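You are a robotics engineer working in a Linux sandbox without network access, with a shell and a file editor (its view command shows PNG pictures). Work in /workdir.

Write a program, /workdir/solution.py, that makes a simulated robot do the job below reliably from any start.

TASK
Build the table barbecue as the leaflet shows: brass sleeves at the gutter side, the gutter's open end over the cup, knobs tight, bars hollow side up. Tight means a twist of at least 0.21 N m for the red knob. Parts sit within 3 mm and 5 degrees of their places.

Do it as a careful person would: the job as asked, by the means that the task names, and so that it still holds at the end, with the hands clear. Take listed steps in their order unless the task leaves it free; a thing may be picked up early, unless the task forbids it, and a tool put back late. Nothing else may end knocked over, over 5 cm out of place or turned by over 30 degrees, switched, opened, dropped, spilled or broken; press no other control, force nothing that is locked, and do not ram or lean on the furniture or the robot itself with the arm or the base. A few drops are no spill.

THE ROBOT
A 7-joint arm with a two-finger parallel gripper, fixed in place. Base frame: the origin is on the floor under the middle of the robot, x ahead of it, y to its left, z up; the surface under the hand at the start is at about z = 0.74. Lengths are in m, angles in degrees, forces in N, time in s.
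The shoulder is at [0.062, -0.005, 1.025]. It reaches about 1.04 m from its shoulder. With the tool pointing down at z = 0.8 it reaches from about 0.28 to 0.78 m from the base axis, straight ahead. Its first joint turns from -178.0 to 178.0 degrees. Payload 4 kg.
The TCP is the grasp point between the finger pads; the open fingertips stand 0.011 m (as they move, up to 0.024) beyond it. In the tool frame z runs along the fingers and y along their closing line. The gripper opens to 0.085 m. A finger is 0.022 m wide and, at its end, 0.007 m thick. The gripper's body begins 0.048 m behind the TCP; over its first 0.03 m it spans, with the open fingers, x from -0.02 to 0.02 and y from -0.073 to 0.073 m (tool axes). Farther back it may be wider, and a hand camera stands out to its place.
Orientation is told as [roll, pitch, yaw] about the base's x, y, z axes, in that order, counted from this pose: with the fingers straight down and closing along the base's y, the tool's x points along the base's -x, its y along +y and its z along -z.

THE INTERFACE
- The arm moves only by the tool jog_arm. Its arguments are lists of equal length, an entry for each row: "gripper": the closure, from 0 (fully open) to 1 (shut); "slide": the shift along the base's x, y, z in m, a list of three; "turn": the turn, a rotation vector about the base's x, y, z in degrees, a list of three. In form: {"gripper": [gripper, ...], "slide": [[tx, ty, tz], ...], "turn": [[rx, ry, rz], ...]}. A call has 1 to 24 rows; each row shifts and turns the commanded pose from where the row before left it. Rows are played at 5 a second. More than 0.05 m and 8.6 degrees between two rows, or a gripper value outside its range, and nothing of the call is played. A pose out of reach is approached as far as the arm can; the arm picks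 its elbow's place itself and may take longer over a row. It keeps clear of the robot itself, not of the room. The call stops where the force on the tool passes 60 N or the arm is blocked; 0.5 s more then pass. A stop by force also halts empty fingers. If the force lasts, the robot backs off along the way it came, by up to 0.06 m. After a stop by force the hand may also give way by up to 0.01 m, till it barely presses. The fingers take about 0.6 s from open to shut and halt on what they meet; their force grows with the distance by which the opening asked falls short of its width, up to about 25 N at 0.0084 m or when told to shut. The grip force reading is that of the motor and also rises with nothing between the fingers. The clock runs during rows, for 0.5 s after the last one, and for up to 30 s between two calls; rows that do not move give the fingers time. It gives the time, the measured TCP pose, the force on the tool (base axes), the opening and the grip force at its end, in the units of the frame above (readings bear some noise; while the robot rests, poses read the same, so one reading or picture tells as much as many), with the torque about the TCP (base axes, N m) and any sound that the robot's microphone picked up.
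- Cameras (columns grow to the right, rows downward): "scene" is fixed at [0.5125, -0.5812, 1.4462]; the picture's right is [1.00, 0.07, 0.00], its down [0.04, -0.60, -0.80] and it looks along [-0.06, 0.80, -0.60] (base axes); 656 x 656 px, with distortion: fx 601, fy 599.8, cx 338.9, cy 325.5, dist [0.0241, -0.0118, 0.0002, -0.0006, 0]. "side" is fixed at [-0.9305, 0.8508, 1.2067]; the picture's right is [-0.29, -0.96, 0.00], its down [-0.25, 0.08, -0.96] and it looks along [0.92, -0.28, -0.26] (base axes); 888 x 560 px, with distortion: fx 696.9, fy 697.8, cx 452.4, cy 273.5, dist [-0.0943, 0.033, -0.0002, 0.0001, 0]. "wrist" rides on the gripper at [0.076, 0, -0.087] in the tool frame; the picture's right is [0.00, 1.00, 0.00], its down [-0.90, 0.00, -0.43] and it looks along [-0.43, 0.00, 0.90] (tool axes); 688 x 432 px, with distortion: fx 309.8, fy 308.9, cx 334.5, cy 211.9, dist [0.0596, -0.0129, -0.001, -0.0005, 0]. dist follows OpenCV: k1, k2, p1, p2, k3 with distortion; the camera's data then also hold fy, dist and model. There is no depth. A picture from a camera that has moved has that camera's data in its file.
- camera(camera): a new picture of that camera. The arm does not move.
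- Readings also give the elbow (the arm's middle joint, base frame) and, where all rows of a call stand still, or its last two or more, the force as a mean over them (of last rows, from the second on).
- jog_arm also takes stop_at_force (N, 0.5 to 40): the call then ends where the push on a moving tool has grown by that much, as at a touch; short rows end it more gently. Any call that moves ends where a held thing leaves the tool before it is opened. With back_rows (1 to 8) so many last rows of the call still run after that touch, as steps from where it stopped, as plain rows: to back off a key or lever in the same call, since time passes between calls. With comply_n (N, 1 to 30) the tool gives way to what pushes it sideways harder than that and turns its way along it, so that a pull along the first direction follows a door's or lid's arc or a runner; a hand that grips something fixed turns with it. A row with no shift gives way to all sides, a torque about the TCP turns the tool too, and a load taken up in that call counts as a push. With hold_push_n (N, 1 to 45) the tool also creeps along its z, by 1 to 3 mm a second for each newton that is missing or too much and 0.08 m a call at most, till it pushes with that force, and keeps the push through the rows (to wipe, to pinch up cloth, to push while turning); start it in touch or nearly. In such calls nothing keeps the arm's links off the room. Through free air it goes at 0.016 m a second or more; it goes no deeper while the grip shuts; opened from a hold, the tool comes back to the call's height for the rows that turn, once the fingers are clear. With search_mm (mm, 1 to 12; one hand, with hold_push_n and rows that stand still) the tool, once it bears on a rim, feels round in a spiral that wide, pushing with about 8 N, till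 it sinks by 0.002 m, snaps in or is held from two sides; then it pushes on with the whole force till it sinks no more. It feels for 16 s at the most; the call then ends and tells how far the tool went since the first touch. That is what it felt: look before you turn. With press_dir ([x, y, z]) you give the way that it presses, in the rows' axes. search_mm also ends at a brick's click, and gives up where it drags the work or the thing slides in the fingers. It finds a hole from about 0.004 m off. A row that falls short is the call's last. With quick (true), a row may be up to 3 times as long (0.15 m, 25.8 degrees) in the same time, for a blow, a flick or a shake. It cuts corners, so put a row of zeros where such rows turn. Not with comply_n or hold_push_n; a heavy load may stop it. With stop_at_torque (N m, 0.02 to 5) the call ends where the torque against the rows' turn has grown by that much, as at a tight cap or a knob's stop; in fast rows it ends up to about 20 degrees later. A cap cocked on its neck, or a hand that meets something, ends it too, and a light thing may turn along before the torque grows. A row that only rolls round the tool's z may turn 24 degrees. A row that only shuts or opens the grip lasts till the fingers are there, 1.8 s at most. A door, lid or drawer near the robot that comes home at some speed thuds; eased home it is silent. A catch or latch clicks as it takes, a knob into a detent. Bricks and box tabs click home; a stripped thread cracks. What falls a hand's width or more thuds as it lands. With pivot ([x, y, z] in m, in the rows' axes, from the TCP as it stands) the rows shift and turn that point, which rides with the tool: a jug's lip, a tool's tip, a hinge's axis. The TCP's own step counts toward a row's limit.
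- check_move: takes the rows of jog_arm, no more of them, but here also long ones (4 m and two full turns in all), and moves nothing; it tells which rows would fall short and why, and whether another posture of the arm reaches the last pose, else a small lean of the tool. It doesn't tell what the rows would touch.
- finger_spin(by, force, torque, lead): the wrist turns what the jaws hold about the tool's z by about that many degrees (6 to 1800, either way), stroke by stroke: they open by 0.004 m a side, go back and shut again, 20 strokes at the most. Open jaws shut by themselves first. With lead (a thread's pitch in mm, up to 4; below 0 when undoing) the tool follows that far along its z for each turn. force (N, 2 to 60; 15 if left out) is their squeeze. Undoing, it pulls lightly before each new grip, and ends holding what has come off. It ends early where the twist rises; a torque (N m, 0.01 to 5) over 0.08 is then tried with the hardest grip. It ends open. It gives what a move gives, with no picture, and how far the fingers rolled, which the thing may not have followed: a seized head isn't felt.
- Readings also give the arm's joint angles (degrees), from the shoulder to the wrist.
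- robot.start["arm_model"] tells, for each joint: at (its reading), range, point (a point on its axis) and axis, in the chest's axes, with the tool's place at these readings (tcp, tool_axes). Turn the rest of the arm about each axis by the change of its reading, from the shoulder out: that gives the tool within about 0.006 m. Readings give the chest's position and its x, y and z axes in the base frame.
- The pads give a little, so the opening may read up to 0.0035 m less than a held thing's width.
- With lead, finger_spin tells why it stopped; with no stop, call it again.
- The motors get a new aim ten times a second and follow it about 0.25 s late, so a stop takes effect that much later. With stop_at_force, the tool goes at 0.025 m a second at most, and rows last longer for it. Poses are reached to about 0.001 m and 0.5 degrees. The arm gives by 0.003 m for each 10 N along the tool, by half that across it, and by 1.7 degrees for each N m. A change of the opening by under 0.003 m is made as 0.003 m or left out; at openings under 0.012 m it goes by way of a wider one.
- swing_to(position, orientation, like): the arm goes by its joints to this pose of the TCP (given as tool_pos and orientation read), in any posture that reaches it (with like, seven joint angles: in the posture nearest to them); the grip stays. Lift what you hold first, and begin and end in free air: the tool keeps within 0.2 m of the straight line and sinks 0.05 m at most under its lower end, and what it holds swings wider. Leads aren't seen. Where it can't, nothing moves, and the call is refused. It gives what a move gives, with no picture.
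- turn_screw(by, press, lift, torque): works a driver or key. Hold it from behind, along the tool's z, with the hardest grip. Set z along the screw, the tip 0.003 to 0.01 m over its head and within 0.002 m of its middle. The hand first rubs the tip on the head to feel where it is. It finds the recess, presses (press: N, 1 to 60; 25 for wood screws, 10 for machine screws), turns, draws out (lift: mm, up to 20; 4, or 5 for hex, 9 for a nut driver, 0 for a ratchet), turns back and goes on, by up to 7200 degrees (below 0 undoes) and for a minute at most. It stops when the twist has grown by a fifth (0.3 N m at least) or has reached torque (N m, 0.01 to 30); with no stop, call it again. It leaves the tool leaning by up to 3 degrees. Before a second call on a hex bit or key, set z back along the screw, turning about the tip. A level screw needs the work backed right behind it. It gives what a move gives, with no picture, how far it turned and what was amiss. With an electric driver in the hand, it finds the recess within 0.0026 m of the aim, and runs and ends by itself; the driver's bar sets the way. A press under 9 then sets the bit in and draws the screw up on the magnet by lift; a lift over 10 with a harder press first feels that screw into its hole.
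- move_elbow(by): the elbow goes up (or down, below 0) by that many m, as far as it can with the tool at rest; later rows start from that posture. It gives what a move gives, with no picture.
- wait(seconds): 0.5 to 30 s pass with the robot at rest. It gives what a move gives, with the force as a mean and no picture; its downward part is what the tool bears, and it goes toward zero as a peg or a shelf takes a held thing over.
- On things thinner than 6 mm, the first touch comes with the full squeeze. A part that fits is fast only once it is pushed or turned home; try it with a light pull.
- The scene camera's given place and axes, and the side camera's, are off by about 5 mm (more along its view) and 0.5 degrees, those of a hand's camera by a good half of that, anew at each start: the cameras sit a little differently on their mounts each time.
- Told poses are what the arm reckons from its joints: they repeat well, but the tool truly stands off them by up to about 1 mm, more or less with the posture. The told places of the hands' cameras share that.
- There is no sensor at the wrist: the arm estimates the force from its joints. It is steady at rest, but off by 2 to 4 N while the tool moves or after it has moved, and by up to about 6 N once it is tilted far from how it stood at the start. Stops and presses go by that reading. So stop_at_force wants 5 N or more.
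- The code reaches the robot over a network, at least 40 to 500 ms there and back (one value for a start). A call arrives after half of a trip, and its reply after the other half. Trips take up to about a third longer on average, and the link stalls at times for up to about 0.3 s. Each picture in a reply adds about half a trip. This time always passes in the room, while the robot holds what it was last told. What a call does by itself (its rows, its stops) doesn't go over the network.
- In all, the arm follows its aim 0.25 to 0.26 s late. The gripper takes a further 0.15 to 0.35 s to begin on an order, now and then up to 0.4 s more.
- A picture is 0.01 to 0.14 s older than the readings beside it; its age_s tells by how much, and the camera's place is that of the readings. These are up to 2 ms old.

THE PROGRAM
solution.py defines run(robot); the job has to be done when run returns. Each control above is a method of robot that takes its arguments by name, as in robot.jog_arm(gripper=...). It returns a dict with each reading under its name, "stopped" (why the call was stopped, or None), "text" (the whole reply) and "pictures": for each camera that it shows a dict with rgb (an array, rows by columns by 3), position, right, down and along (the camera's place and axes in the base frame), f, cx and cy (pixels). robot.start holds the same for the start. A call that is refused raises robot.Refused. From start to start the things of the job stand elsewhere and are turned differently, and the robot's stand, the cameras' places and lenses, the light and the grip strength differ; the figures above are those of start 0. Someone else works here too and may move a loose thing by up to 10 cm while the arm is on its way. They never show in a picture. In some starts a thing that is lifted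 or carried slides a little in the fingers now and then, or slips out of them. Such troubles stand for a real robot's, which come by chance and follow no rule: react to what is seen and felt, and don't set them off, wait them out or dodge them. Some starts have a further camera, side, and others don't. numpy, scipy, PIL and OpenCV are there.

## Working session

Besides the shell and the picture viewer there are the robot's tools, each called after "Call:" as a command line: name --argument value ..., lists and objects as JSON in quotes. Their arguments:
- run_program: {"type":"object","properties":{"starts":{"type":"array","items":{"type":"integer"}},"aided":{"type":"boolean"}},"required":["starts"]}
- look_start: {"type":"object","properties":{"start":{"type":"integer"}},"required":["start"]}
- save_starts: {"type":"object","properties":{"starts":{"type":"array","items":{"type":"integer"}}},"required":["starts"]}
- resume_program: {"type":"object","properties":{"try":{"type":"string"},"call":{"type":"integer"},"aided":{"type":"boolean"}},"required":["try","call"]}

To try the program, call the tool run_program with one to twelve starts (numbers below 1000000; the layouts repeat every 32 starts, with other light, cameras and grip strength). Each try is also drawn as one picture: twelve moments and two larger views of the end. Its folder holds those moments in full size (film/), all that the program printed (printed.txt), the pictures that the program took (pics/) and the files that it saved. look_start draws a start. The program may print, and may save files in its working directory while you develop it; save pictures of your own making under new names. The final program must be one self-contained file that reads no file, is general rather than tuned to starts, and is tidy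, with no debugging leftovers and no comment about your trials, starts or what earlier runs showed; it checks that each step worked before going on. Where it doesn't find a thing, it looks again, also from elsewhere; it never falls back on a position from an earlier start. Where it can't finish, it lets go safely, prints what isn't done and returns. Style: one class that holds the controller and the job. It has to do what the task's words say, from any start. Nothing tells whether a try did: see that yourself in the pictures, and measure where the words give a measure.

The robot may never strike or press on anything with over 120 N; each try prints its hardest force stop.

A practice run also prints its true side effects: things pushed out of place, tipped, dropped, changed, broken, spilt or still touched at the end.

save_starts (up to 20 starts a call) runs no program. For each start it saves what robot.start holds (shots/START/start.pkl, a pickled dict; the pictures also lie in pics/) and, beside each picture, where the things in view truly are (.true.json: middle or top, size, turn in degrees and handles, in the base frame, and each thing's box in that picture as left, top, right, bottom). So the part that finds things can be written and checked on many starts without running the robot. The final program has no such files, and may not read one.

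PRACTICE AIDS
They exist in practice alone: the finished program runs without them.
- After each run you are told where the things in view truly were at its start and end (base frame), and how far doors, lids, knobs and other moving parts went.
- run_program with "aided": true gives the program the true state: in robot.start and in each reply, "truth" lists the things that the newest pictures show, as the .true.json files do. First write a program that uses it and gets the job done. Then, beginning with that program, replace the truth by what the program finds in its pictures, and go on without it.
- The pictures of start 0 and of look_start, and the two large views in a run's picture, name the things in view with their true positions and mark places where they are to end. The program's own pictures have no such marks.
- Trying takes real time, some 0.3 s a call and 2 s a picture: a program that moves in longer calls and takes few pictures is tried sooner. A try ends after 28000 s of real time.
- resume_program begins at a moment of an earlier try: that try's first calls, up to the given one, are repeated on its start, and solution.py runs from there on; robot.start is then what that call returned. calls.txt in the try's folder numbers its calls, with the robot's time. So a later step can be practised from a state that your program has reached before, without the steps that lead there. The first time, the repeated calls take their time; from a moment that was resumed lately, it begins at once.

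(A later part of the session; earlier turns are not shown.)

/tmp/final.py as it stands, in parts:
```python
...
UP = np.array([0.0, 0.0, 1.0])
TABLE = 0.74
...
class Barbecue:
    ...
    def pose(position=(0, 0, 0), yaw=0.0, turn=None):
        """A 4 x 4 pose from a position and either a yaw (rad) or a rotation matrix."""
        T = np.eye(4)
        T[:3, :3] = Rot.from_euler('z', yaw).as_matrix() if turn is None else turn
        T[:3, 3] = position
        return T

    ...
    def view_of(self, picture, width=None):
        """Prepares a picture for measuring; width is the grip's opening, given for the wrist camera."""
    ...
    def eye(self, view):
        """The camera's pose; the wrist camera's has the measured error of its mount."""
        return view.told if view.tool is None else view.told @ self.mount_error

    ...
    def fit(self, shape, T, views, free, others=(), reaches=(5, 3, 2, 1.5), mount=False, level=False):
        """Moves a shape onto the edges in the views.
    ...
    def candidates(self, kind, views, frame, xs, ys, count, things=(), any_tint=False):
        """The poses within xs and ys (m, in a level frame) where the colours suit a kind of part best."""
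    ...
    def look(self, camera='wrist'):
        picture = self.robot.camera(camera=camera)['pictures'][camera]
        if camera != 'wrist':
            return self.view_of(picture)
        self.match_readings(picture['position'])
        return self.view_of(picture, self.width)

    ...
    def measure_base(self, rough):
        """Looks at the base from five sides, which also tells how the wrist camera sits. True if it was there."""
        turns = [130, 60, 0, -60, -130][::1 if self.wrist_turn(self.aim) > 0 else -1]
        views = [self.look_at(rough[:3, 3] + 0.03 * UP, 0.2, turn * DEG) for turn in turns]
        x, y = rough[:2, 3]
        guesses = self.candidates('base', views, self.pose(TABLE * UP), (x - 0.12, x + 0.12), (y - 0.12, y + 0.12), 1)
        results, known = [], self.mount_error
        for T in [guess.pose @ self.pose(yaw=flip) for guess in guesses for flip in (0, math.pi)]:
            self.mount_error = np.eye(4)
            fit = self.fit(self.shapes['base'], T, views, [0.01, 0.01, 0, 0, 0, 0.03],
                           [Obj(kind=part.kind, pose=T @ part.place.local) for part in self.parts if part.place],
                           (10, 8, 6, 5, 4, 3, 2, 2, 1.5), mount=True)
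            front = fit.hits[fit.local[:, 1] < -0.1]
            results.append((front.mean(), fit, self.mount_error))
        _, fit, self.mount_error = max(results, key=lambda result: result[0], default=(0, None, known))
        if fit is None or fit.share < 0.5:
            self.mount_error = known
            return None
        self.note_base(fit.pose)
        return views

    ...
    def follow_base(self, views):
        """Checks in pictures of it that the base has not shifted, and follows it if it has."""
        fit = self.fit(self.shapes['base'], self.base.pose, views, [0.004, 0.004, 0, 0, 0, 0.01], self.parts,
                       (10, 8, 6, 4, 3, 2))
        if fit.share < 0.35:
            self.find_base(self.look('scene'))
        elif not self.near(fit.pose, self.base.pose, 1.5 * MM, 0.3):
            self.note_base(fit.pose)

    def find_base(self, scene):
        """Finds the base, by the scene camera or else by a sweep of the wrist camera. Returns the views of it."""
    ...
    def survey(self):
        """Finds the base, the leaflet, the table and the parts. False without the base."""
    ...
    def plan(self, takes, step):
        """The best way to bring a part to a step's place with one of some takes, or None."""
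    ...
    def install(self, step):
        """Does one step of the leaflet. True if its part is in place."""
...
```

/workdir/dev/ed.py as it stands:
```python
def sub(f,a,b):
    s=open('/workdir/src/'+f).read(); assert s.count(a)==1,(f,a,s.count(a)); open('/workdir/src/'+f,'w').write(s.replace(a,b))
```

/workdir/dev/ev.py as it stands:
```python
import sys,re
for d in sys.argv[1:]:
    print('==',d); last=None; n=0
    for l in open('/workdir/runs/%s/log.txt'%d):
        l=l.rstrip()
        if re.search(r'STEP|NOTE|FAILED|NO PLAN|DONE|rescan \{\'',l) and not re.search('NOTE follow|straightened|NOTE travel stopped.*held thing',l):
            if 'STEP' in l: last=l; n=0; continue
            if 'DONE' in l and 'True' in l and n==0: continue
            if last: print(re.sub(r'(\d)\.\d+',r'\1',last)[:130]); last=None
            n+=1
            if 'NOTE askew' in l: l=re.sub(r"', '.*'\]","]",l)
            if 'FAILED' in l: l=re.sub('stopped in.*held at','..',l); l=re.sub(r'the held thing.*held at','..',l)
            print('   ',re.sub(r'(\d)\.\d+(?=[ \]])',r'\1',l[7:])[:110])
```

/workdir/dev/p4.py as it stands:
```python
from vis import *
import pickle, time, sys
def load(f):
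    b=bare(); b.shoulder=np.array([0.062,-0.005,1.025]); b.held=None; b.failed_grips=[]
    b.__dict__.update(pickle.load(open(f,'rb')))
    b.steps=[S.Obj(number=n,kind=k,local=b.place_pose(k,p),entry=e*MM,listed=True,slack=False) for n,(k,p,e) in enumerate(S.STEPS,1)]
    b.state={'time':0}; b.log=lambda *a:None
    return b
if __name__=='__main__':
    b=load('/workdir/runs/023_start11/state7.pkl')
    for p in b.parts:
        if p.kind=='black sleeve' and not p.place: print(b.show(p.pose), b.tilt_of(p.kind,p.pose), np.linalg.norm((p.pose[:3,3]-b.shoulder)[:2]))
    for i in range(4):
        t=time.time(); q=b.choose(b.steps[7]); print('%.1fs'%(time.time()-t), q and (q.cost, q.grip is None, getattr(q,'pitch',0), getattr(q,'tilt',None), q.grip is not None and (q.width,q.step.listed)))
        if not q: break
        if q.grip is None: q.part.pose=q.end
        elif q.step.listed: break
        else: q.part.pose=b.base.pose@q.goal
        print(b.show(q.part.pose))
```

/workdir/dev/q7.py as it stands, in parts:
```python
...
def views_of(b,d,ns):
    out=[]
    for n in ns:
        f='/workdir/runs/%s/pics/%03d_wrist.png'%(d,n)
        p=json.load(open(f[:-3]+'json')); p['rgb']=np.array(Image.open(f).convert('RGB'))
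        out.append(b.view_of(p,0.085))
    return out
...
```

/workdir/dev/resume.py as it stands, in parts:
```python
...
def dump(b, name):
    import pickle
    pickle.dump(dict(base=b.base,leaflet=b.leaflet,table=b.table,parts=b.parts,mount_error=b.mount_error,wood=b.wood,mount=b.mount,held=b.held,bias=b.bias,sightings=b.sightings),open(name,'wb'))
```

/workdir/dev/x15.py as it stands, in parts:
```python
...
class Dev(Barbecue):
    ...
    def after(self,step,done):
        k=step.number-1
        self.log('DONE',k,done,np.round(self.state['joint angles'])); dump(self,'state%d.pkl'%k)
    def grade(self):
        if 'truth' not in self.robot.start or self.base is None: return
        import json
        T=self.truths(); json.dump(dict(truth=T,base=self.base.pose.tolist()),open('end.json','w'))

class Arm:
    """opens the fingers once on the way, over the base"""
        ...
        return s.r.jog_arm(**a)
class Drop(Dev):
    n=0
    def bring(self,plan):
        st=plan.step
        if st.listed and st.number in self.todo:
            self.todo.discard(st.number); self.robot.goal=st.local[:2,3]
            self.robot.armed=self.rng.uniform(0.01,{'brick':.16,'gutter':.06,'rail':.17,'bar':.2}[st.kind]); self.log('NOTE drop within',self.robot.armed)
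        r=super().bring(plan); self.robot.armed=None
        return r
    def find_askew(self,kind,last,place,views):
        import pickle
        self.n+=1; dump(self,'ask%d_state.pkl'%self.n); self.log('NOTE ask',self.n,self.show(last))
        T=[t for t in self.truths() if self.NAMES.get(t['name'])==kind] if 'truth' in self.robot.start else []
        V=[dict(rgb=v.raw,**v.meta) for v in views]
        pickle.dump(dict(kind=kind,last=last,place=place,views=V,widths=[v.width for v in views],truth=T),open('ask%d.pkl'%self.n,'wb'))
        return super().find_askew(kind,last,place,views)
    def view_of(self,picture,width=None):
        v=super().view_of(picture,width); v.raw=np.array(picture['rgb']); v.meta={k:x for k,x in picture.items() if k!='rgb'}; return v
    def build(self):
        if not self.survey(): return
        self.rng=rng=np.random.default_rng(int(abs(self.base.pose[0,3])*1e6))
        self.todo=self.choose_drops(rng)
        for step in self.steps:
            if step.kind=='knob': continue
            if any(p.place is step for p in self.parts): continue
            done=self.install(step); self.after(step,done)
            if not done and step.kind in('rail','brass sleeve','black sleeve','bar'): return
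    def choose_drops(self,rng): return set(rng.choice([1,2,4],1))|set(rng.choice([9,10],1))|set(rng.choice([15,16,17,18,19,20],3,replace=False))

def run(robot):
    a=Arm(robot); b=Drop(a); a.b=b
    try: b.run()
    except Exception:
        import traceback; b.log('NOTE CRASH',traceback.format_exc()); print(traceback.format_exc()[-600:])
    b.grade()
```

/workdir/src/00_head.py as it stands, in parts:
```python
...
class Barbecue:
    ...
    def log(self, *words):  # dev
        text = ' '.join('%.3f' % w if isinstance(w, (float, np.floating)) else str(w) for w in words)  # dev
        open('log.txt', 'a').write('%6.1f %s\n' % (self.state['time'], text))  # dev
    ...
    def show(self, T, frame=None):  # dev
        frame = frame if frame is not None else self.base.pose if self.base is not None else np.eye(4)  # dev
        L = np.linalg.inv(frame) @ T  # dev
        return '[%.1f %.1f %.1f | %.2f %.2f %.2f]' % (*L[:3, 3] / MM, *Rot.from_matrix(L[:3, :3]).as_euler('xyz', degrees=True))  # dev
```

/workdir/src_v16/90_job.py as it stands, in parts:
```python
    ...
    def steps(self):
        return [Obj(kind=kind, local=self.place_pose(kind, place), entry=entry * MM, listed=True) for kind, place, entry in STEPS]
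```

```bash
cd /workdir && python dev/ev.py 044_start109 | head -60; head -30 runs/044_start109/log.txt | cut -c1-200; head -5 runs/044_start109/calls.txt; wc -l runs/044_start109/calls.txt; cat runs/044_start109/printed.txt | tail
```

```text
== 044_start109
    NO PLAN knob
1541 STEP knob [135 -80 88 | 0 0 161] pitch (10, 0, 0, 0) roll 0 cost 0 from [43 -254 -0 | 0 0 0]
    NOTE bring no base
    FAILED 28 None held at [135 -79 117 | 0 -0 161]
    NOTE bring stopped in row 2: the force on the tool changed by as much as was asked; the commanded pose now lie
1590 STEP knob [135 -80 88 | 0 0 161] pitch (10, 0, 0, 0) roll 0 cost 0 from [127 -260 0 | 0 -0 45]
    NOTE bring no base
    FAILED 27 None held at [135 -80 118 | 0 -0 161]
1685 STEP knob [135 -80 88 | 0 0 161] pitch (10, 0, 0, 0) roll 0 cost 0 from [175 -200 0 | 0 0 60]
    NOTE bring no base
    FAILED 25 None held at [135 -79 119 | 0 0 161]
1769 STEP knob [135 -80 88 | 0 0 161] pitch (10, 0, 0, 0) roll 0 cost 0 from [175 -200 0 | 0 0 60]
    NOTE bring no base
    FAILED 25 None held at [135 -80 118 | -0 -0 161]
1860 STEP knob [135 -80 88 | 0 0 161] pitch (10, 0, 0, 0) roll 0 cost 0 from [175 -200 0 | 0 0 60]
    NOTE bring no base
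    FAILED 25 None held at [135 -80 118 | -0 -0 161]
1948 STEP knob [135 -80 88 | 0 0 161] pitch (10, 0, 0, 0) roll 0 cost 0 from [175 -200 0 | 0 0 60]
    NOTE bring no base
    FAILED 25 None held at [135 -80 118 | 0 -0 161]
2037 STEP knob [135 -80 88 | 0 0 161] pitch (10, 0, 0, 0) roll 0 cost 0 from [175 -200 0 | 0 0 60]
    NOTE bring no base
    FAILED 25 None held at [135 -78 119 | 0 -0 161]
2128 STEP knob [135 -80 88 | 0 0 161] pitch (10, 0, 0, 0) roll 0 cost 0 from [175 -200 0 | 0 0 60]
    NOTE bring no base
    FAILED 25 None held at [134 -79 112 | 0 -0 161]
2232 STEP knob [135 -80 88 | 0 0 161] pitch (10, 0, 0, 0) roll 0 cost 0 from [175 -200 0 | 0 0 60]
    NOTE bring no base
    FAILED 25 None held at [135 -80 116 | 0 0 161]
2314 STEP knob [135 -80 88 | 0 0 161] pitch (10, 0, 0, 0) roll 0 cost 0 from [175 -200 0 | 0 0 60]
    NOTE bring no base
    FAILED 25 None held at [135 -79 119 | -0 -0 161]
1520.6 NO PLAN knob
1541.3     fallen bar ['0.77 0.00', '0.77 0.00', '0.66 0.00', '0.26 0.00']
1541.3     fallen bar ['0.78 0.00', '0.78 0.00', '0.44 0.00', '0.34 0.00']
1541.3     fallen bar ['0.75 0.00', '0.75 0.00', '0.48 0.00', '0.40 0.00']
1541.3     fallen bar ['0.70 0.00', '0.70 0.00', '0.41 0.00', '0.27 0.00']
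1541.3     fallen bar ['0.79 0.00', '0.79 0.00', '0.46 0.00', '0.33 0.00']
1541.3     knob 0.691 0.709 281 [43.8 -254.6 -0.0 | 0.00 0.00 0.00]
1541.3     knob 0.635 0.719 281 [126.7 -260.3 -0.0 | 0.00 0.00 0.00]
1541.3 rescan {}
1541.3 STEP knob [135.0 -80.0 88.0 | 0.00 0.00 161.62] pitch (10, 0, 0, 0) roll 0 cost 0.031 from [43.8 -254.6 -0.0 | 0.00 0.00 0.00]
1552.6   recheck 0.769 78 [1.0 -0.5 -0.0 | 0.00 0.00 0.00] 0.000
1555.8   recheck 0.688 120 [-0.1 0.5 -0.0 | 0.00 -0.00 -0.00] 0.000
1560.7   down 0.216 [0.5 -0.3 -0.1 | -0.01 -0.10 0.08] [0.3, -1.9, 2.9]
1562.0   shut 28.000 32.500 [0.7, -0.2, 1.9]
1562.0   recheck 0.677 126 [-0.4 -0.7 -0.0 | -0.00 -0.00 -0.00] 0.000
1563.2   lifted None 28.000 [0.2, 0.0, 0.2] [0.07, -0.17, 0.19]
1569.8   held 0.718 125 [-0.1 -0.5 -0.5 | -0.00 0.03 0.00] px 1.366 
1569.8   base 0.051 454 [-0.4 -0.2 -0.1 | 0.00 -0.00 -0.01]
1569.8 NOTE bring no base
1569.8 FAILED 28.000 None held at [135.2 -79.4 117.5 | 0.10 -0.00 161.33]
1574.3   held 0.551 126 [-0.0 -0.2 0.1 | 0.01 -0.07 -0.00] px 0.473 
1575.9 NOTE bring stopped in row 2: the force on the tool changed by as much as was asked; the commanded pose now lies on the row's line, as far along as the tool got
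1590.9    askew 59.324 0.721 278 [179.1 -191.9 1.9 | -1.71 0.47 45.08]
1590.9    askew 68.161 0.742 287 [178.9 -191.4 1.6 | 0.14 -0.96 45.12]
1590.9    askew 79.488 0.730 420 [127.1 -259.6 0.3 | 1.75 -0.50 44.93]
1590.9    askew 81.486 0.725 420 [127.1 -259.5 0.2 | 1.89 -0.64 45.07]
1590.9 rescan {}
1590.9 STEP knob [135.0 -80.0 88.0 | 0.00 0.00 161.62] pitch (10, 0, 0, 0) roll 0 cost 0.023 from [127.2 -260.0 0.0 | 0.00 -0.00 45.07]
1600.0   recheck 0.720 76 [-0.1 -0.2 0.0 | -0.00 -0.00 -0.00] 0.000
1602.9   recheck 0.762 122 [-0.4 -0.5 -0.0 | 0.00 -0.00 0.00] 0.000
1 1.1 s jog_arm
2 1.9 s jog_arm
3 6.6 s swing_to
4 12.0 s jog_arm
5 12.1 s camera
1552 runs/044_start109/calls.txt
```

View /workdir/runs/044_start109/film.png

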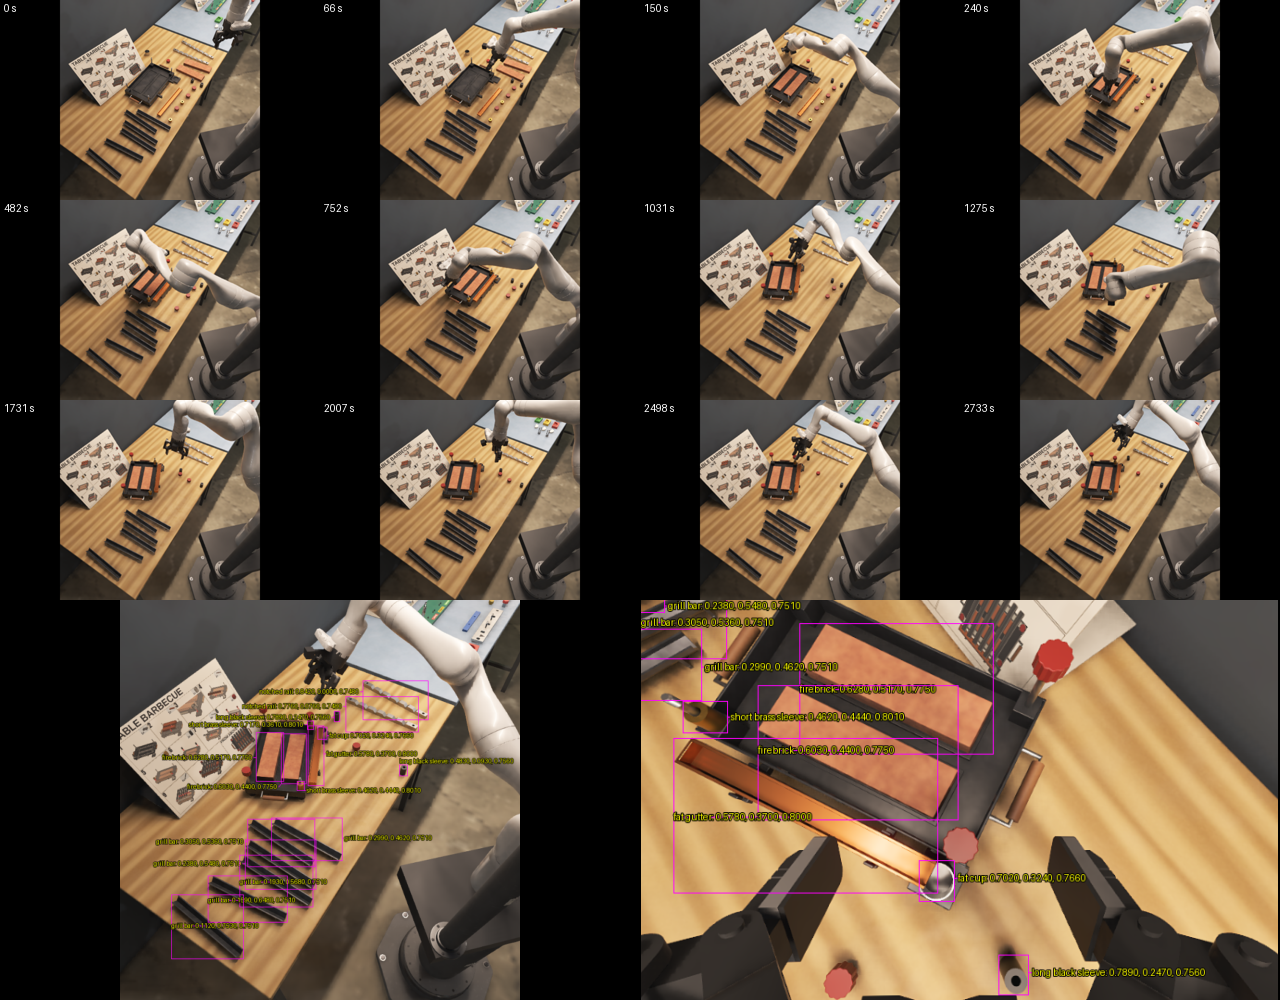

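```bash
cd /workdir && grep -n "follow\|guess\|^ *[0-9.]* base " runs/044_start109/log.txt | head -30 | cut -c1-220; sed -n 30,60p runs/044_start109/log.txt | cut -c1-200
```

```text
43:1642.2 NOTE follow 0.084 [1.1 -0.5 -0.0 | 0.00 -0.00 1.33]
44:1642.2 guess [np.float64(0.14), np.float64(0.11), np.float64(0.18), np.float64(0.18), np.float64(0.21), np.float64(0.18)]
45:1674.2 guess [np.float64(0.06), np.float64(0.05), np.float64(0.1), np.float64(0.1), np.float64(0.07), np.float64(0.06)]
62:1737.8 NOTE follow 0.085 [0.9 -0.4 -0.0 | 0.00 -0.00 1.15]
63:1737.8 guess [np.float64(0.14), np.float64(0.14), np.float64(0.18), np.float64(0.18), np.float64(0.19), np.float64(0.17)]
64:1769.8 guess [np.float64(0.05), np.float64(0.05), np.float64(0.09), np.float64(0.08), np.float64(0.07), np.float64(0.06)]
80:1828.4 NOTE follow 0.085 [0.5 -0.3 -0.0 | 0.00 0.00 1.06]
81:1828.4 guess [np.float64(0.13), np.float64(0.12), np.float64(0.18), np.float64(0.18), np.float64(0.2), np.float64(0.18)]
82:1860.4 guess [np.float64(0.05), np.float64(0.05), np.float64(0.09), np.float64(0.08), np.float64(0.07), np.float64(0.06)]
98:1917.1 NOTE follow 0.081 [0.3 -0.5 -0.0 | 0.00 -0.00 0.97]
99:1917.1 guess [np.float64(0.13), np.float64(0.13), np.float64(0.18), np.float64(0.18), np.float64(0.21), np.float64(0.18)]
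100:1948.9 guess [np.float64(0.06), np.float64(0.05), np.float64(0.08), np.float64(0.07), np.float64(0.07), np.float64(0.06)]
116:2005.8 NOTE follow 0.083 [1.0 -0.7 -0.0 | 0.00 -0.00 1.18]
117:2005.8 guess [np.float64(0.14), np.float64(0.14), np.float64(0.18), np.float64(0.19), np.float64(0.21), np.float64(0.19)]
118:2037.7 guess [np.float64(0.05), np.float64(0.05), np.float64(0.1), np.float64(0.09), np.float64(0.07), np.float64(0.07)]
134:2096.2 NOTE follow 0.089 [1.0 -0.7 -0.0 | 0.00 -0.00 1.31]
135:2096.2 guess [np.float64(0.18), np.float64(0.16), np.float64(0.14), np.float64(0.13), np.float64(0.19), np.float64(0.17)]
136:2128.1 guess [np.float64(0.06), np.float64(0.05), np.float64(0.09), np.float64(0.08), np.float64(0.07), np.float64(0.07)]
152:2189.2 NOTE follow 0.086 [1.0 -0.4 0.0 | 0.00 -0.00 1.04]
153:2189.2 guess [np.float64(0.14), np.float64(0.12), np.float64(0.17), np.float64(0.18), np.float64(0.2), np.float64(0.18)]
154:2221.2 guess [np.float64(0.06), np.float64(0.06), np.float64(0.11), np.float64(0.09), np.float64(0.07), np.float64(0.06)]
171:2282.7 NOTE follow 0.082 [0.6 -0.6 -0.0 | 0.00 -0.00 1.11]
172:2282.7 guess [np.float64(0.15), np.float64(0.14), np.float64(0.18), np.float64(0.19), np.float64(0.21), np.float64(0.18)]
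173:2314.7 guess [np.float64(0.06), np.float64(0.05), np.float64(0.09), np.float64(0.08), np.float64(0.07), np.float64(0.06)]
189:2371.7 NOTE follow 0.079 [0.8 -0.5 -0.0 | 0.00 -0.00 1.08]
190:2371.7 guess [np.float64(0.18), np.float64(0.18), np.float64(0.13), np.float64(0.12), np.float64(0.2), np.float64(0.17)]
191:2403.6 guess [np.float64(0.06), np.float64(0.05), np.float64(0.34), np.float64(0.27), np.float64(0.07), np.float64(0.07)]
192:2432.9 base 0.720 0.002 [614.8 478.9 740.0 | 0.00 0.00 161.97] [2.5 3.2 4.2 | -0.16 -0.04 0.24]
193:2432.9 base 0.734 0.507 [614.8 478.7 740.0 | -0.00 -0.00 -18.08] [2.7 3.3 4.2 | -0.15 -0.07 0.27]
1602.9   recheck 0.762 122 [-0.4 -0.5 -0.0 | 0.00 -0.00 0.00] 0.000
1606.3   down -0.394 [-0.3 -0.5 0.4 | -0.09 -0.10 -0.04] [2.7, 0.7, 3.9]
1607.5   shut 27.500 31.900 [2.8, 0.5, 3.8]
1607.5   recheck 0.668 124 [0.1 -0.1 -0.0 | 0.00 -0.00 0.00] 0.000
1608.6   lifted None 27.500 [0.2, -0.1, 0.9] [0.12, 0.08, 0.05]
1614.1   held 0.684 124 [-0.0 -0.5 -0.3 | 0.08 -0.07 0.00] px 1.386 
1614.1   base 0.042 483 [-0.0 -0.1 0.0 | -0.00 0.00 0.00]
1614.1 NOTE bring no base
1614.1 FAILED 27.500 None held at [135.2 -80.3 118.0 | 0.00 -0.10 161.32]
1618.6   held 0.677 116 [-0.0 -0.5 -0.1 | 0.02 -0.10 0.00] px 1.348 
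1622.4   held 0.545 109 [-0.0 -0.4 0.9 | 0.08 -0.02 -0.00] px 1.494 
1625.8   over [0.3 -0.9 5.7 | -0.00 -0.20 0.12] [0.5, 1.5, 1.0]
1627.0   set 0.773 [0.3 -1.0 0.8 | -0.10 -0.30 0.10] [-0.9, -0.8, 7.6] None
1642.2 NOTE follow 0.084 [1.1 -0.5 -0.0 | 0.00 -0.00 1.33]
1642.2 guess [np.float64(0.14), np.float64(0.11), np.float64(0.18), np.float64(0.18), np.float64(0.21), np.float64(0.18)]
1674.2 guess [np.float64(0.06), np.float64(0.05), np.float64(0.1), np.float64(0.1), np.float64(0.07), np.float64(0.06)]
1685.8 NOTE straightened [ 56.  30. -55.  82.  30.  67. -23.] [ 88.  12.  -3.  88.   1.  80. -23.] None
1685.8 STEP knob [135.0 -80.0 88.0 | 0.00 0.00 161.62] pitch (10, 0, 0, 0) roll 0 cost 0.000 from [175.0 -200.0 0.0 | 0.00 0.00 60.00]
1693.1   recheck 0.813 75 [0.9 -1.2 -0.0 | 0.00 -0.00 -0.00] 0.000
1696.2   recheck 0.679 122 [0.3 0.1 -0.0 | -0.00 -0.00 0.00] 0.000
1701.9   down -0.008 [-0.4 -0.3 -0.1 | 0.37 0.10 0.18] [2.2, -0.9, 1.3]
1703.1   shut 25.900 27.500 [2.4, -1.1, 1.3]
1703.1   recheck 0.647 108 [0.1 -0.7 -0.0 | 0.00 -0.00 0.00] 0.000
1704.2   lifted None 25.900 [2.1, 0.7, 1.6] [0.06, 0.17, 0.04]
1708.5   held 0.385 112 [-0.1 0.2 1.7 | -0.01 -0.05 -0.00] px 2.282 
1708.5   base 0.046 482 [-0.2 -0.3 -0.0 | -0.00 0.00 -0.00]
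1708.5 NOTE bring no base
1708.5 FAILED 25.900 None held at [135.1 -79.9 119.3 | 0.00 0.10 161.42]
1713.0   held 0.420 111 [-0.1 -1.3 1.7 | 0.10 -0.04 -0.00] px 4.069 
1716.7   held 0.429 111 [0.1 -0.2 -0.3 | 0.01 -0.03 -0.00] px 0.706 
1720.1   over [0.6 0.9 6.2 | 0.10 -0.44 -0.18] [2.4, -0.5, 0.5]
```

```bash
cd /workdir && cat src/30_find.py
```

```text
    # ------------------------------------------------------------------ finding

    def tints(self, view):
        """For each pixel, how likely it is to show each of the TINTS."""
        if view.tints is None:
            logs = np.log(view.rgb + 8)
            colour = np.dstack([logs[..., :2] - logs[..., 1:], logs[..., 1]])
            a, c = colour[..., 0], colour[..., 1]
            wood = (view.rgb[..., 0] > 100) & (c > 0.28) & (c < 0.65) & (c - a > 0.05) & (c - a < 0.33)
            camera = view.tool is None
            if wood.mean() > 0.1 or (camera not in self.wood and wood.any()):
                self.wood[camera] = np.median(colour[wood], axis=0)
            colour -= self.wood.get(camera, np.float32([0.25, 0.43, 5.0]))
            odds = {name: (1 + ((colour[..., :2] - np.float32(tint)) ** 2).sum(-1) / (6 * size ** 2)) ** -4 / size ** 2
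                    for name, (tint, size) in TINTS.items()}
            dark = np.clip((-colour[..., 2] - 0.6) / 0.3, 0, 1) * (colour[..., 1] < 0.03)
            odds['grey'] += dark * (odds['wood'] + odds['clay'])
            odds['wood'] *= 1 - dark
            odds['clay'] *= 1 - dark
            total = sum(odds.values())
            view.tints = {name: value / total for name, value in odds.items()} | {'any': 1 - odds['wood'] / total}
        return view.tints

    def clear_pixels(self, view, things):
        """1 for the pixels that show neither the hand nor one of the things."""
        key = [thing.pose.tobytes() for thing in things]
        if view.clear_of == key:
            return view.clear
        h, w = view.rgb.shape[:2]
        grid = np.stack(np.meshgrid(np.arange(1.5, w, 4), np.arange(1.5, h, 4)), -1)
        lens = np.array([[view.focal[0], 0, view.centre[0]], [0, view.focal[1], view.centre[1]], [0, 0, 1]])
        rays = cv2.undistortPoints(grid.reshape(-1, 1, 2), lens, view.dist)[:, 0]
        clear = ~self.covered(view, self.apply(self.eye(view), 2 * np.c_[rays, np.ones(len(rays))]), things)
        view.clear = cv2.resize(cv2.erode(clear.reshape(grid.shape[:2]).astype(np.float32), np.ones((3, 3))), (w, h))
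        view.clear_of = key
        return view.clear

    def tint_map(self, tint, levels, views, ground, things=()):
        """How much the columns over points of the table show a tint; steep views count most."""
        total, weights = np.zeros(ground.shape[:2], np.float32), np.zeros(ground.shape[:2], np.float32)
        for view in views:
            both = np.dstack([self.tints(view)[tint], self.clear_pixels(view, things)])
            low, high = (self.sample(both, self.project(view, ground + z * MM * UP)) for z in levels)
            rays = self.eye(view)[:3, 3] - ground
            weight = (np.minimum(low, high)[..., 1] > 0.99) * (rays[..., 2] ** 2 / (rays ** 2).sum(-1)) ** 3
            total += weight * np.minimum(low, high)[..., 0]
            weights += weight
        return total / np.maximum(weights, 1e-4)

    def ground(self, frame, xs, ys, margin=0.0):
        """A grid over the table: its coordinates in a level frame, and its points."""
        X, Y = np.meshgrid(*[np.arange(low - margin, high + margin, CELL) for low, high in (xs, ys)])
        return X, Y, self.apply(frame, np.dstack([X, Y, np.zeros_like(X)]))

    @staticmethod
    def stencil(kind, yaw):
        """A filter that gives 1 for a kind's footprint with bare table around it."""
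        length, width = KINDS[kind].size
        n = math.ceil((math.hypot(length, width) / 2 + 16) * MM / CELL)
        X, Y = np.meshgrid(*[np.arange(-n, n + 1) * CELL / MM] * 2)
        x, y = np.abs(X * math.cos(yaw) + Y * math.sin(yaw)), np.abs(Y * math.cos(yaw) - X * math.sin(yaw))
        out = np.hypot(x, y) - width / 2 if length == width else np.maximum(x - length / 2, y - width / 2)
        stress = 1 + 2 * (x > length / 2 - 10)
        inside, band = np.clip(0.5 - out / 2, 0, 1) * stress, np.clip(4 - np.abs(out - 6), 0, 1) * stress
        return (inside / inside.sum() - band / band.sum()).astype(np.float32)

    def candidates(self, kind, views, frame, xs, ys, count, things=(), any_tint=False):
        """The poses within xs and ys (m, in a level frame) where the colours suit a kind of part best."""
        X, Y, ground = self.ground(frame, xs, ys, KINDS[kind].size[0] * MM / 2 + 0.02)
        tint = self.tint_map('any' if any_tint else KINDS[kind].tint, KINDS[kind].levels, views, ground, things)
        if self.table is not None:
            tint *= self.on_table(ground)
        best, turn = np.full(X.shape, -1.0), np.zeros(X.shape)
        for yaw in [0.0] if KINDS[kind].round else np.arange(0, 180, 2.5) * DEG:
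            score = cv2.filter2D(tint, -1, self.stencil(kind, yaw))
            turn[score > best] = yaw
            best = np.maximum(best, score)
        best[(X < xs[0]) | (X > xs[1]) | (Y < ys[0]) | (Y > ys[1])] = -1
        found = []
        while len(found) < count and best.max() > 0.12:
            at = np.unravel_index(best.argmax(), best.shape)
            found.append(Obj(pose=frame @ self.pose([X[at], Y[at], 0], turn[at]), score=best[at]))
            dx, dy, c, s = X - X[at], Y - Y[at], math.cos(turn[at]), math.sin(turn[at])
            length, width = np.array(KINDS[kind].size) * MM
            best[(np.abs(dx * c + dy * s) < 0.7 * length) & (np.abs(dy * c - dx * s) < 0.7 * width)] = -1
        return found

    def on_table(self, points, margin=0.0):
        local = self.apply(np.linalg.inv(self.table.pose), points)[..., :2]
        return ((local > self.table.bounds[0] + margin) & (local < self.table.bounds[1] - margin)).all(-1)

    def measure_table(self, views):
        """The table's bounds, in a frame that lies where the base now stands."""
        X, Y, ground = self.ground(self.base.pose, (-0.9, 0.9), (-0.5, 0.4))
        wood = self.tint_map('wood', (0, 0), views, ground) > 0.6
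        xs, ys = X[0, wood.sum(0) > 30], Y[wood.sum(1) > 60, 0]
        self.table = Obj(pose=self.base.pose, bounds=np.array([[xs.min(), ys.min()], [xs.max(), ys.max()]]))

    def find_leaflet(self, scene, views):
        """The leaflet behind the base, by its outline."""
        shape, free = self.shapes['leaflet'], [0.05, 0.05, 0, 0.01, 0, 0.15]
        starts = [self.base.pose @ self.pose([x, y, 0], yaw * DEG)
                  for x in np.arange(-0.12, 0.13, 0.04) for y in (0.12, 0.155, 0.19) for yaw in (-6, 6)]
        rough = max((self.fit(shape, T, [scene], free, reaches=(16, 10, 6, 4)) for T in starts), key=lambda f: f.share)
        best = max((self.fit(shape, rough.pose @ self.pose([0, y, 0]), views, free, [self.base], (12, 8, 4, 2))
                    for y in (-0.015, 0, 0.015)), key=lambda f: f.share)
        self.log('leaflet', rough.share, self.show(rough.pose), best.share, best.seen, self.show(best.pose))  # dev
        self.leaflet = Obj(kind='leaflet', pose=best.pose)

    def fit_lying(self, kind, T, views, others, slack=0.005, reaches=(5, 3, 2, 1.5), slide=0.0):
        """Fits a part that rests on something level."""
        if self.tilt_of(kind, T) % 180:
            free = [slack, slack, 0, 0, 0, (30 if KINDS[kind].round else 6) * slack]
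            return self.fit(self.shapes[kind], T, views, free, others, reaches, level=True)
        return self.fit_part(kind, T, views, [slack, slack, 0, 0, 0, 6 * slack], others, reaches, slide)

    def resting(self, kind, tilt):
        """The pose of a part that rests at a tilt (degrees), along x and with its middle over the origin."""
        T = self.pose(turn=Rot.from_euler('y' if KINDS[kind].round else 'x', tilt, degrees=True).as_matrix())
        if tilt:
            T[:3, 3] = *(-WAISTS[kind] * MM * T[:2, 2]), -(self.shapes[kind].skin @ T[2, :3]).min()
        return T

    def footing(self, kind, T):
        """The level frame on the table in which a part at pose T rests."""
        return T @ np.linalg.inv(self.resting(kind, self.tilt_of(kind, T)))

    @staticmethod
    def tilt_of(kind, T):
        """Which of its resting tilts a part at pose T has."""
        return min(TILTS.get(kind, (0,)), key=lambda tilt: abs(math.cos(tilt * DEG) - T[2, 2]))

    def end_for_end(self, kind, T):
        """The pose of a round part, turned over about its middle."""
        return T @ self.pose(2 * WAISTS[kind] * MM * UP, turn=np.diag([1.0, -1.0, -1.0]))

    def fit_resting(self, kind, T, views, others):
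        """Fits a part that rests on the table near T; where that leaves doubt, it tries it other ways up."""
        def merit(fit):
            toppled = bool(self.tilt_of(kind, fit.pose))
            return fit.share + 0.3 * self.boss_shows(kind, fit.pose, views) - (0.05 if small else 0.12) * toppled

        fits, small = [self.fit_lying(kind, T, views, others)], KINDS[kind].round
        if kind not in TILTS or fits[0].seen <= 40 or fits[0].share > (CLEAR_FIT if small else 0.8):
            return fits[0]
        for tilt in TILTS[kind]:
            yaws = range(0, 360, 360 if tilt % 180 == 0 else 20 if small else 180)
            starts = [self.footing(kind, T) @ self.pose(yaw=yaw * DEG) @ self.resting(kind, tilt) for yaw in yaws]
            rough = sorted((self.fit_lying(kind, start, views, others, reaches=(7, 4)) for start in starts), key=merit)
            fits.append(max((self.fit_lying(kind, fit.pose, views, others) for fit in rough[-3:]), key=merit))
        self.log('    fallen', kind, ['%.2f %.2f' % (fit.share, self.boss_shows(kind, fit.pose, views)) for fit in fits])  # dev
        return max(fits, key=merit)

    def boss_shows(self, kind, T, views):
        """How much brass the views show where the boss of a knob at pose T would be in sight."""
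        if kind != 'knob':
            return 0.0
        a = np.arange(24) * math.pi / 12
        local = np.vstack([np.c_[r * np.cos(a), r * np.sin(a), np.full(24, z)] for r, z in ((6.5, 0), (8.7, 3))]) * MM
        shown = [0.0]
        for view in views:
            seen = ~self.hidden(self.shapes[kind].solids, local, self.apply(np.linalg.inv(T), self.eye(view)[:3, 3]))
            tint = self.sample(self.tints(view)['brass'], self.project(view, self.apply(T, local))[None])[0]
            shown.append((tint * seen).sum() / 24)
        return max(shown)

    def gutter_way(self, T, views, others):
        """The gutter's pose, turned end for end if its open end shows on the other side."""
        ways = [self.fit_lying('gutter', T @ self.pose(yaw=yaw), views, others, 0.002, (3, 2, 1.5)).pose
                for yaw in (0, math.pi)]
        self.log('   gutter way', [round(self.ends_match('gutter', way, views, others), 1) for way in ways])  # dev
        return max(ways, key=lambda way: self.ends_match('gutter', way, views, others))

    def steepest(self, views, T, count):
        """The views that look most steeply at a place and have it in the clear."""
        def rank(view):
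            spot, ray = T[None, :3, 3], self.eye(view)[:3, 3] - T[:3, 3]
            shown = self.in_frame(view, self.project(view, spot), 15) & ~self.covered(view, spot, [self.leaflet])
            return 2 * shown[0] + ray[2] / np.linalg.norm(ray)
        return sorted(views, key=rank)[-count:]

    def missing(self, kind):
        return KINDS[kind].count - sum(part.kind == kind for part in self.parts)

    def sight(self, kind, views, xs, ys, any_tint):
        """Where parts of a kind may be, within xs and ys: a list of (merit, kind, pose)."""
        found, wanted, small = [], self.missing(kind), KINDS[kind].round
        for guess in self.candidates(kind, views, self.table.pose, xs, ys, wanted + 5, self.things(), any_tint):
            best = self.steepest(views, guess.pose, 3)
            fit = (self.fit_resting if wanted > 0 else self.fit_lying)(kind, guess.pose, best, self.things())
            self.log('   ', kind, guess.score, fit.share, fit.seen, self.show(fit.pose))  # dev
            wanted -= fit.share >= CLEAR_FIT
            least = 0.33 if kind == 'knob' else 0.45 if small else 0.55 if self.tilt_of(kind, fit.pose) else 0.33
            if fit.seen > 40 and fit.share > max(least, 0.53 * any_tint) and fit.share + guess.score > 0.65:
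                found.append((fit.share + guess.score, kind, fit.pose))
        return found

    def find_parts(self, views, xs, ys):
        """Looks within xs and ys (table's frame) for the parts that the list lacks, the long ones first.

        Glare can take a small part's colour; so at last it tries whatever is not wood.
        """
        for small, any_tint in ((False, False), (True, False), (True, True)):
            found = []
            for kind in list(KINDS)[1:]:
                if KINDS[kind].round == small and self.missing(kind) > 0:
                    found += self.sight(kind, views, xs, ys, any_tint)
            for _, kind, T in sorted(found, key=lambda entry: -entry[0]):
                if self.missing(kind) > 0 and not any(self.overlap(kind, T, part) for part in self.parts):
                    T = self.gutter_way(T, views, self.things()) if kind == 'gutter' and T[2, 2] > 0.5 else T
                    self.parts.append(Obj(kind=kind, pose=T, place=None))

    def overlap(self, kind, T, thing):
        """Whether a part at pose T would stand inside a thing."""
        inner, outer = self.shapes[kind], self.shapes[thing.kind]
        spine = np.linspace([inner.low[0], 0, inner.high[2]], [inner.high[0], 0, inner.high[2]], 40) * (0.9, 0, 0.5)
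        spine = self.apply(np.linalg.inv(thing.pose) @ T, spine)
        return ((spine > outer.low) & (spine < outer.high)).all(1).mean() > 0.15

    def things(self, but=None):
        return [self.base, self.leaflet] + [part for part in self.parts if part is not but]
```

```bash
cd /workdir && cat dev/q7.py | head -30; ls runs/044_start109/pics | sed -n '1,3p;100,140p' | tr '\n' ' '; grep -n camera runs/044_start109/calls.txt | awk '$2>1630 && $2<1680 || $2>2400 && $2<2440' | tr '\n' ';'
```

```text
from p4 import *
import json,glob,cv2
from PIL import Image
def views_of(b,d,ns):
    out=[]
    for n in ns:
        f='/workdir/runs/%s/pics/%03d_wrist.png'%(d,n)
        p=json.load(open(f[:-3]+'json')); p['rgb']=np.array(Image.open(f).convert('RGB'))
        out.append(b.view_of(p,0.085))
    return out
if __name__=='__main__':
    b=load('/workdir/runs/042_start109/state11.pkl')
    V=views_of(b,'042_start109',(571,573,575))
    X,Y,g=b.ground(b.base.pose,(0.12,0.23),(0.0,0.11))
    ims=[b.tint_map('red',(7,20),V,g,b.things()),b.tint_map('red',(7,20),V,g),b.tint_map('red',(14,14),V,g,b.things()),b.tint_map('red',(14,14),V,g),b.tint_map('brass',(21,21),V,g)]
    top=np.hstack([cv2.resize(np.clip(i[::-1],0,1),(264,264),interpolation=0) for i in ims])*255
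    row=[]
    for v in V:
        u,w=b.project(v,b.apply(b.base.pose,[[0.169,0.058,0.014]]))[0].astype(int)
        sl=np.s_[w-30:w+30,u-30:u+30]
        row+=[v.rgb[sl],np.dstack([b.tints(v)['red'],b.tints(v)['brass'],1-b.clear_pixels(v,b.things())])[sl]*255]
    bot=np.hstack([cv2.resize(r,(220,220),interpolation=0) for r in row])
    Image.fromarray(np.vstack([np.dstack([top]*3),bot]).astype(np.uint8)).save('/tmp/a.png')
    b.log=lambda *a:print(*a)
    f=b.fit_resting('knob',b.base.pose@b.pose([0.169,0.058,0]),V,b.things()); print(f.share,b.show(f.pose))
1002_wrist.json 1002_wrist.png 1013_wrist.json 1168_wrist.png 1170_wrist.json 1170_wrist.png 1172_wrist.json 1172_wrist.png 1173_scene.json 1173_scene.png 1176_wrist.json 1176_wrist.png 1178_wrist.json 1178_wrist.png 1180_wrist.json 1180_wrist.png 1182_wrist.json 1182_wrist.png 1184_wrist.json 1184_wrist.png 1186_wrist.json 1186_wrist.png 1189_wrist.json 1189_wrist.png 1192_wrist.json 1192_wrist.png 1199_wrist.json 1199_wrist.png 1202_wrist.json 1202_wrist.png 1204_wrist.json 1204_wrist.png 1206_wrist.json 1206_wrist.png 1217_wrist.json 1217_wrist.png 1219_wrist.json 1219_wrist.png 1221_wrist.json 1221_wrist.png 1222_scene.json 1222_scene.png 1225_wrist.json 1225_wrist.png 950:950 1635.2 s camera;952:952 1638.7 s camera;954:954 1642.3 s camera;955:955 1643.0 s camera;958:958 1654.6 s camera;960:960 1658.6 s camera;962:962 1662.5 s camera;964:964 1666.4 s camera;966:966 1670.4 s camera;968:968 1674.3 s camera;1378:1378 2403.7 s camera;1381:1381 2418.1 s camera;1383:1383 2421.8 s camera;1385:1385 2425.5 s camera;1387:1387 2429.2 s camera;1389:1389 2433.0 s camera;
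```

```bash
cd /workdir/dev && cat > q9.py <<'E'
from q7 import *
b=load('/workdir/runs/042_start109/state12.pkl')
print(b.show(b.base.pose,np.eye(4)))
for name,ns in (('three',(950,952,954)),('sweep',(958,960,962,964,966,968)),('five',(1381,1383,1385,1387,1389))):
    V=views_of(b,'044_start109',ns); x,y=b.base.pose[:2,3]
    for anyt in (False,True):
        G=b.candidates('base',V,b.pose(0.74*S.UP),(x-.12,x+.12),(y-.12,y+.12),2,any_tint=anyt)
        print(name,anyt,[(round(float(g.score),2),b.show(g.pose,np.eye(4))) for g in G])
p=json.load(open('/workdir/runs/044_start109/pics/955_scene.json')); p['rgb']=np.array(Image.open('/workdir/runs/044_start109/pics/955_scene.png').convert('RGB'))
V=[b.view_of(p)]
for anyt in (False,True):
    G=b.candidates('base',V,b.pose(0.74*S.UP),(-.2,1),(-.9,.9),3,any_tint=anyt)
    print('scene',anyt,[(round(float(g.score),2),b.show(g.pose,np.eye(4))) for g in G])
E
python q9.py
```

```text
[565.6 423.5 740.0 | 0.00 0.00 -45.12]
three False [(0.19, '[683.1 423.5 740.0 | 0.00 0.00 95.00]')]
three True [(0.47, '[683.1 438.5 740.0 | 0.00 0.00 65.00]')]Traceback (most recent call last):
  File "/workdir/dev/q9.py", line 5, in <module>
    V=views_of(b,'044_start109',ns); x,y=b.base.pose[:2,3]
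  File "/workdir/dev/q7.py", line 8, in views_of
    p=json.load(open(f[:-3]+'json')); p['rgb']=np.array(Image.open(f).convert('RGB'))
                ~~~~^^^^^^^^^^^^^^^
FileNotFoundError: [Errno 2] No such file or directory: '/workdir/runs/044_start109/pics/958_wrist.json'
```

```bash
cd /workdir && ls runs/044_start109/pics | grep png | sort -n | awk -F_ '$1>940 && $1<975 || $1>1375 && $1<1395' | tr '\n' ' '; sed -n '948,970p' runs/044_start109/calls.txt | tr '\n' ';'
```

```text
944_wrist.png 946_wrist.png 948_wrist.png 950_wrist.png 952_wrist.png 954_wrist.png 956_wrist.png 959_wrist.png 965_wrist.png 970_wrist.png 972_wrist.png 1376_wrist.png 1378_wrist.png 1379_scene.png 1382_wrist.png 1384_wrist.png 1386_wrist.png 1388_wrist.png 1390_wrist.png 1392_wrist.png 948 1632.2 s jog_arm;949 1635.2 s jog_arm;950 1635.2 s camera;951 1638.7 s jog_arm;952 1638.7 s camera;953 1642.2 s jog_arm;954 1642.3 s camera;955 1643.0 s camera;956 1651.2 s jog_arm;957 1654.6 s jog_arm;958 1654.6 s camera;959 1658.5 s jog_arm;960 1658.6 s camera;961 1662.4 s jog_arm;962 1662.5 s camera;963 1666.4 s jog_arm;964 1666.4 s camera;965 1670.3 s jog_arm;966 1670.4 s camera;967 1674.2 s jog_arm;968 1674.3 s camera;969 1682.6 s jog_arm;970 1685.8 s swing_to;
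```

```bash
cd /workdir && ls runs/044_start109/pics | grep scene.png | sort -n | tr '\n' ' '; ls runs/044_start109/pics | grep png | sort -n | awk -F_ '$1>880 && $1<1010' | tr '\n' ' '; echo; awk '$1>879 && $1<1010 && $4=="camera"{printf "%s ",$1}' runs/044_start109/calls.txt;  ls runs/044_start109/pics | grep png | sort -n | awk -F_ '$1>1380 && $1<1480' | tr '\n' ' '
```

```text
1018_scene.png 1074_scene.png 1125_scene.png 1173_scene.png 1222_scene.png 1272_scene.png 1325_scene.png 1379_scene.png 1429_scene.png 944_wrist.png 946_wrist.png 948_wrist.png 950_wrist.png 952_wrist.png 954_wrist.png 956_wrist.png 959_wrist.png 965_wrist.png 970_wrist.png 972_wrist.png 979_wrist.png 981_wrist.png 983_wrist.png 985_wrist.png 988_wrist.png 992_wrist.png 995_wrist.png 997_wrist.png 1002_wrist.png 
882 884 886 888 890 892 894 897 903 907 909 916 918 920 922 925 929 932 934 939 950 952 954 955 958 960 962 964 966 968 973 976 983 986 988 993 1005 1007 1009 1382_wrist.png 1384_wrist.png 1386_wrist.png 1388_wrist.png 1390_wrist.png 1392_wrist.png 1395_wrist.png 1398_wrist.png 1403_wrist.png 1406_wrist.png 1408_wrist.png 1413_wrist.png 1424_wrist.png 1426_wrist.png 1428_wrist.png 1429_scene.png 1432_wrist.png 1434_wrist.png 1436_wrist.png 1438_wrist.png 1440_wrist.png 1442_wrist.png 1445_wrist.png 1447_wrist.png 1449_wrist.png 1451_wrist.png 1453_wrist.png 1455_wrist.png 1458_wrist.png 1465_wrist.png 1469_wrist.png 1474_wrist.png 
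```

```bash
cd /workdir/dev && sed -i 's/(950,952,954)/(1013,1015,1017)/; s/(958,960,962,964,966,968)/(1021,1023,1025,1027,1029,1031)/; s/(1381,1383,1385,1387,1389)/(1445,1447,1449,1451,1453)/; s/955_scene/1018_scene/g' q9.py && python q9.py
```

```text
[565.6 423.5 740.0 | 0.00 0.00 -45.12]
three False [(0.25, '[588.1 541.0 740.0 | 0.00 0.00 35.00]'), (0.15, '[683.1 408.5 740.0 | 0.00 0.00 37.50]')]
three True [(0.56, '[603.1 438.5 740.0 | 0.00 0.00 157.50]')]
sweep False [(0.27, '[570.6 453.5 740.0 | 0.00 0.00 142.50]')]
sweep True [(0.57, '[565.6 451.0 740.0 | 0.00 0.00 140.00]')]
five False [(0.26, '[528.1 448.5 740.0 | 0.00 0.00 72.50]'), (0.16, '[668.1 423.5 740.0 | 0.00 0.00 165.00]')]
five True [(0.51, '[613.1 478.5 740.0 | 0.00 0.00 162.50]'), (0.16, '[583.1 348.5 740.0 | 0.00 0.00 170.00]')]
scene False [(0.45, '[962.5 187.5 740.0 | 0.00 0.00 135.00]'), (0.45, '[752.5 637.5 740.0 | 0.00 0.00 135.00]'), (0.43, '[585.0 820.0 740.0 | 0.00 0.00 140.00]')]
scene True [(0.49, '[537.5 482.5 740.0 | 0.00 0.00 90.00]'), (0.47, '[585.0 820.0 740.0 | 0.00 0.00 140.00]'), (0.46, '[955.0 180.0 740.0 | 0.00 0.00 135.00]')]
```

```bash
cd /workdir/dev && python - <<'E'
from ed import sub
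sub('50_survey.py',"""        x, y = rough[:2, 3]
        guesses = self.candidates('base', views, self.pose(TABLE * UP), (x - 0.12, x + 0.12), (y - 0.12, y + 0.12), 1)
""","""        area = rough[:2, 3:] + (-0.12, 0.12)
        guesses = [guess for any_tint in (False, True)[:1 + any(part.place for part in self.parts)]
                   for guess in self.candidates('base', views, self.pose(TABLE * UP), *area, 1, any_tint=any_tint)]
""")
sub('50_survey.py',"""        if fit.share < 0.35:
            self.find_base(self.look('scene'))
""","""        if fit.share < 0.35:
            if not self.measure_base(self.base.pose):
                self.find_base(self.look('scene'))
""")
sub('50_survey.py','''which also tells how the wrist camera sits. True if it was there."""''','''which also tells how the wrist camera sits. Returns the views, or None."""''')
s=open('x15.py').read()
head=s[:s.index('class Drop(Dev):')]
open('x20.py','w').write(head+'''class Drop(Dev):
    left=0
    def bring(self,plan):
        st=plan.step
        if st.listed and self.left>0:
            self.left-=1; self.robot.goal=st.local[:2,3]
            self.robot.armed=self.rng.uniform(0.008,0.10); self.log('NOTE drop within',self.robot.armed)
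            dump(self,'drop%d_%d.pkl'%(st.number,self.left))
        r=super().bring(plan); self.robot.armed=None
        return r
    def push(self,plan):
        self.log('NOTE push width',plan.width); return super().push(plan)
    def build(self):
        if not self.survey(): return
        self.rng=rng=np.random.default_rng(int(abs(self.base.pose[0,3])*1e6))
        for step in self.steps[:14]:
            self.left=int(step.number in (5+int(rng.integers(2)),7,8,11,12,13)) if step.number!=6 else int(rng.integers(2))
            if step.kind=='knob': self.tighten=self.quick
            done=self.install(step); self.after(step,done)
            if not done and step.kind!='knob': return
            if step.number==13: return
    def quick(self,part,step,left):
        self.inspect=lambda *a:0.0
        return True
    def finish(self,plan,allowed):
        r=super().finish(plan,allowed); self.__dict__.pop('inspect',None); return r

def run(robot):
    a=Arm(robot); b=Drop(a); a.b=b
    try: b.run()
    except Exception:
        import traceback; b.log('NOTE CRASH',traceback.format_exc()); print(traceback.format_exc()[-600:])
    b.grade()
''')
E
cd /workdir && python dev/final.py -l && python dev/mk.py dev/x20.py
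```

```text
unused attrs {None}
1924 lines 0 long
```

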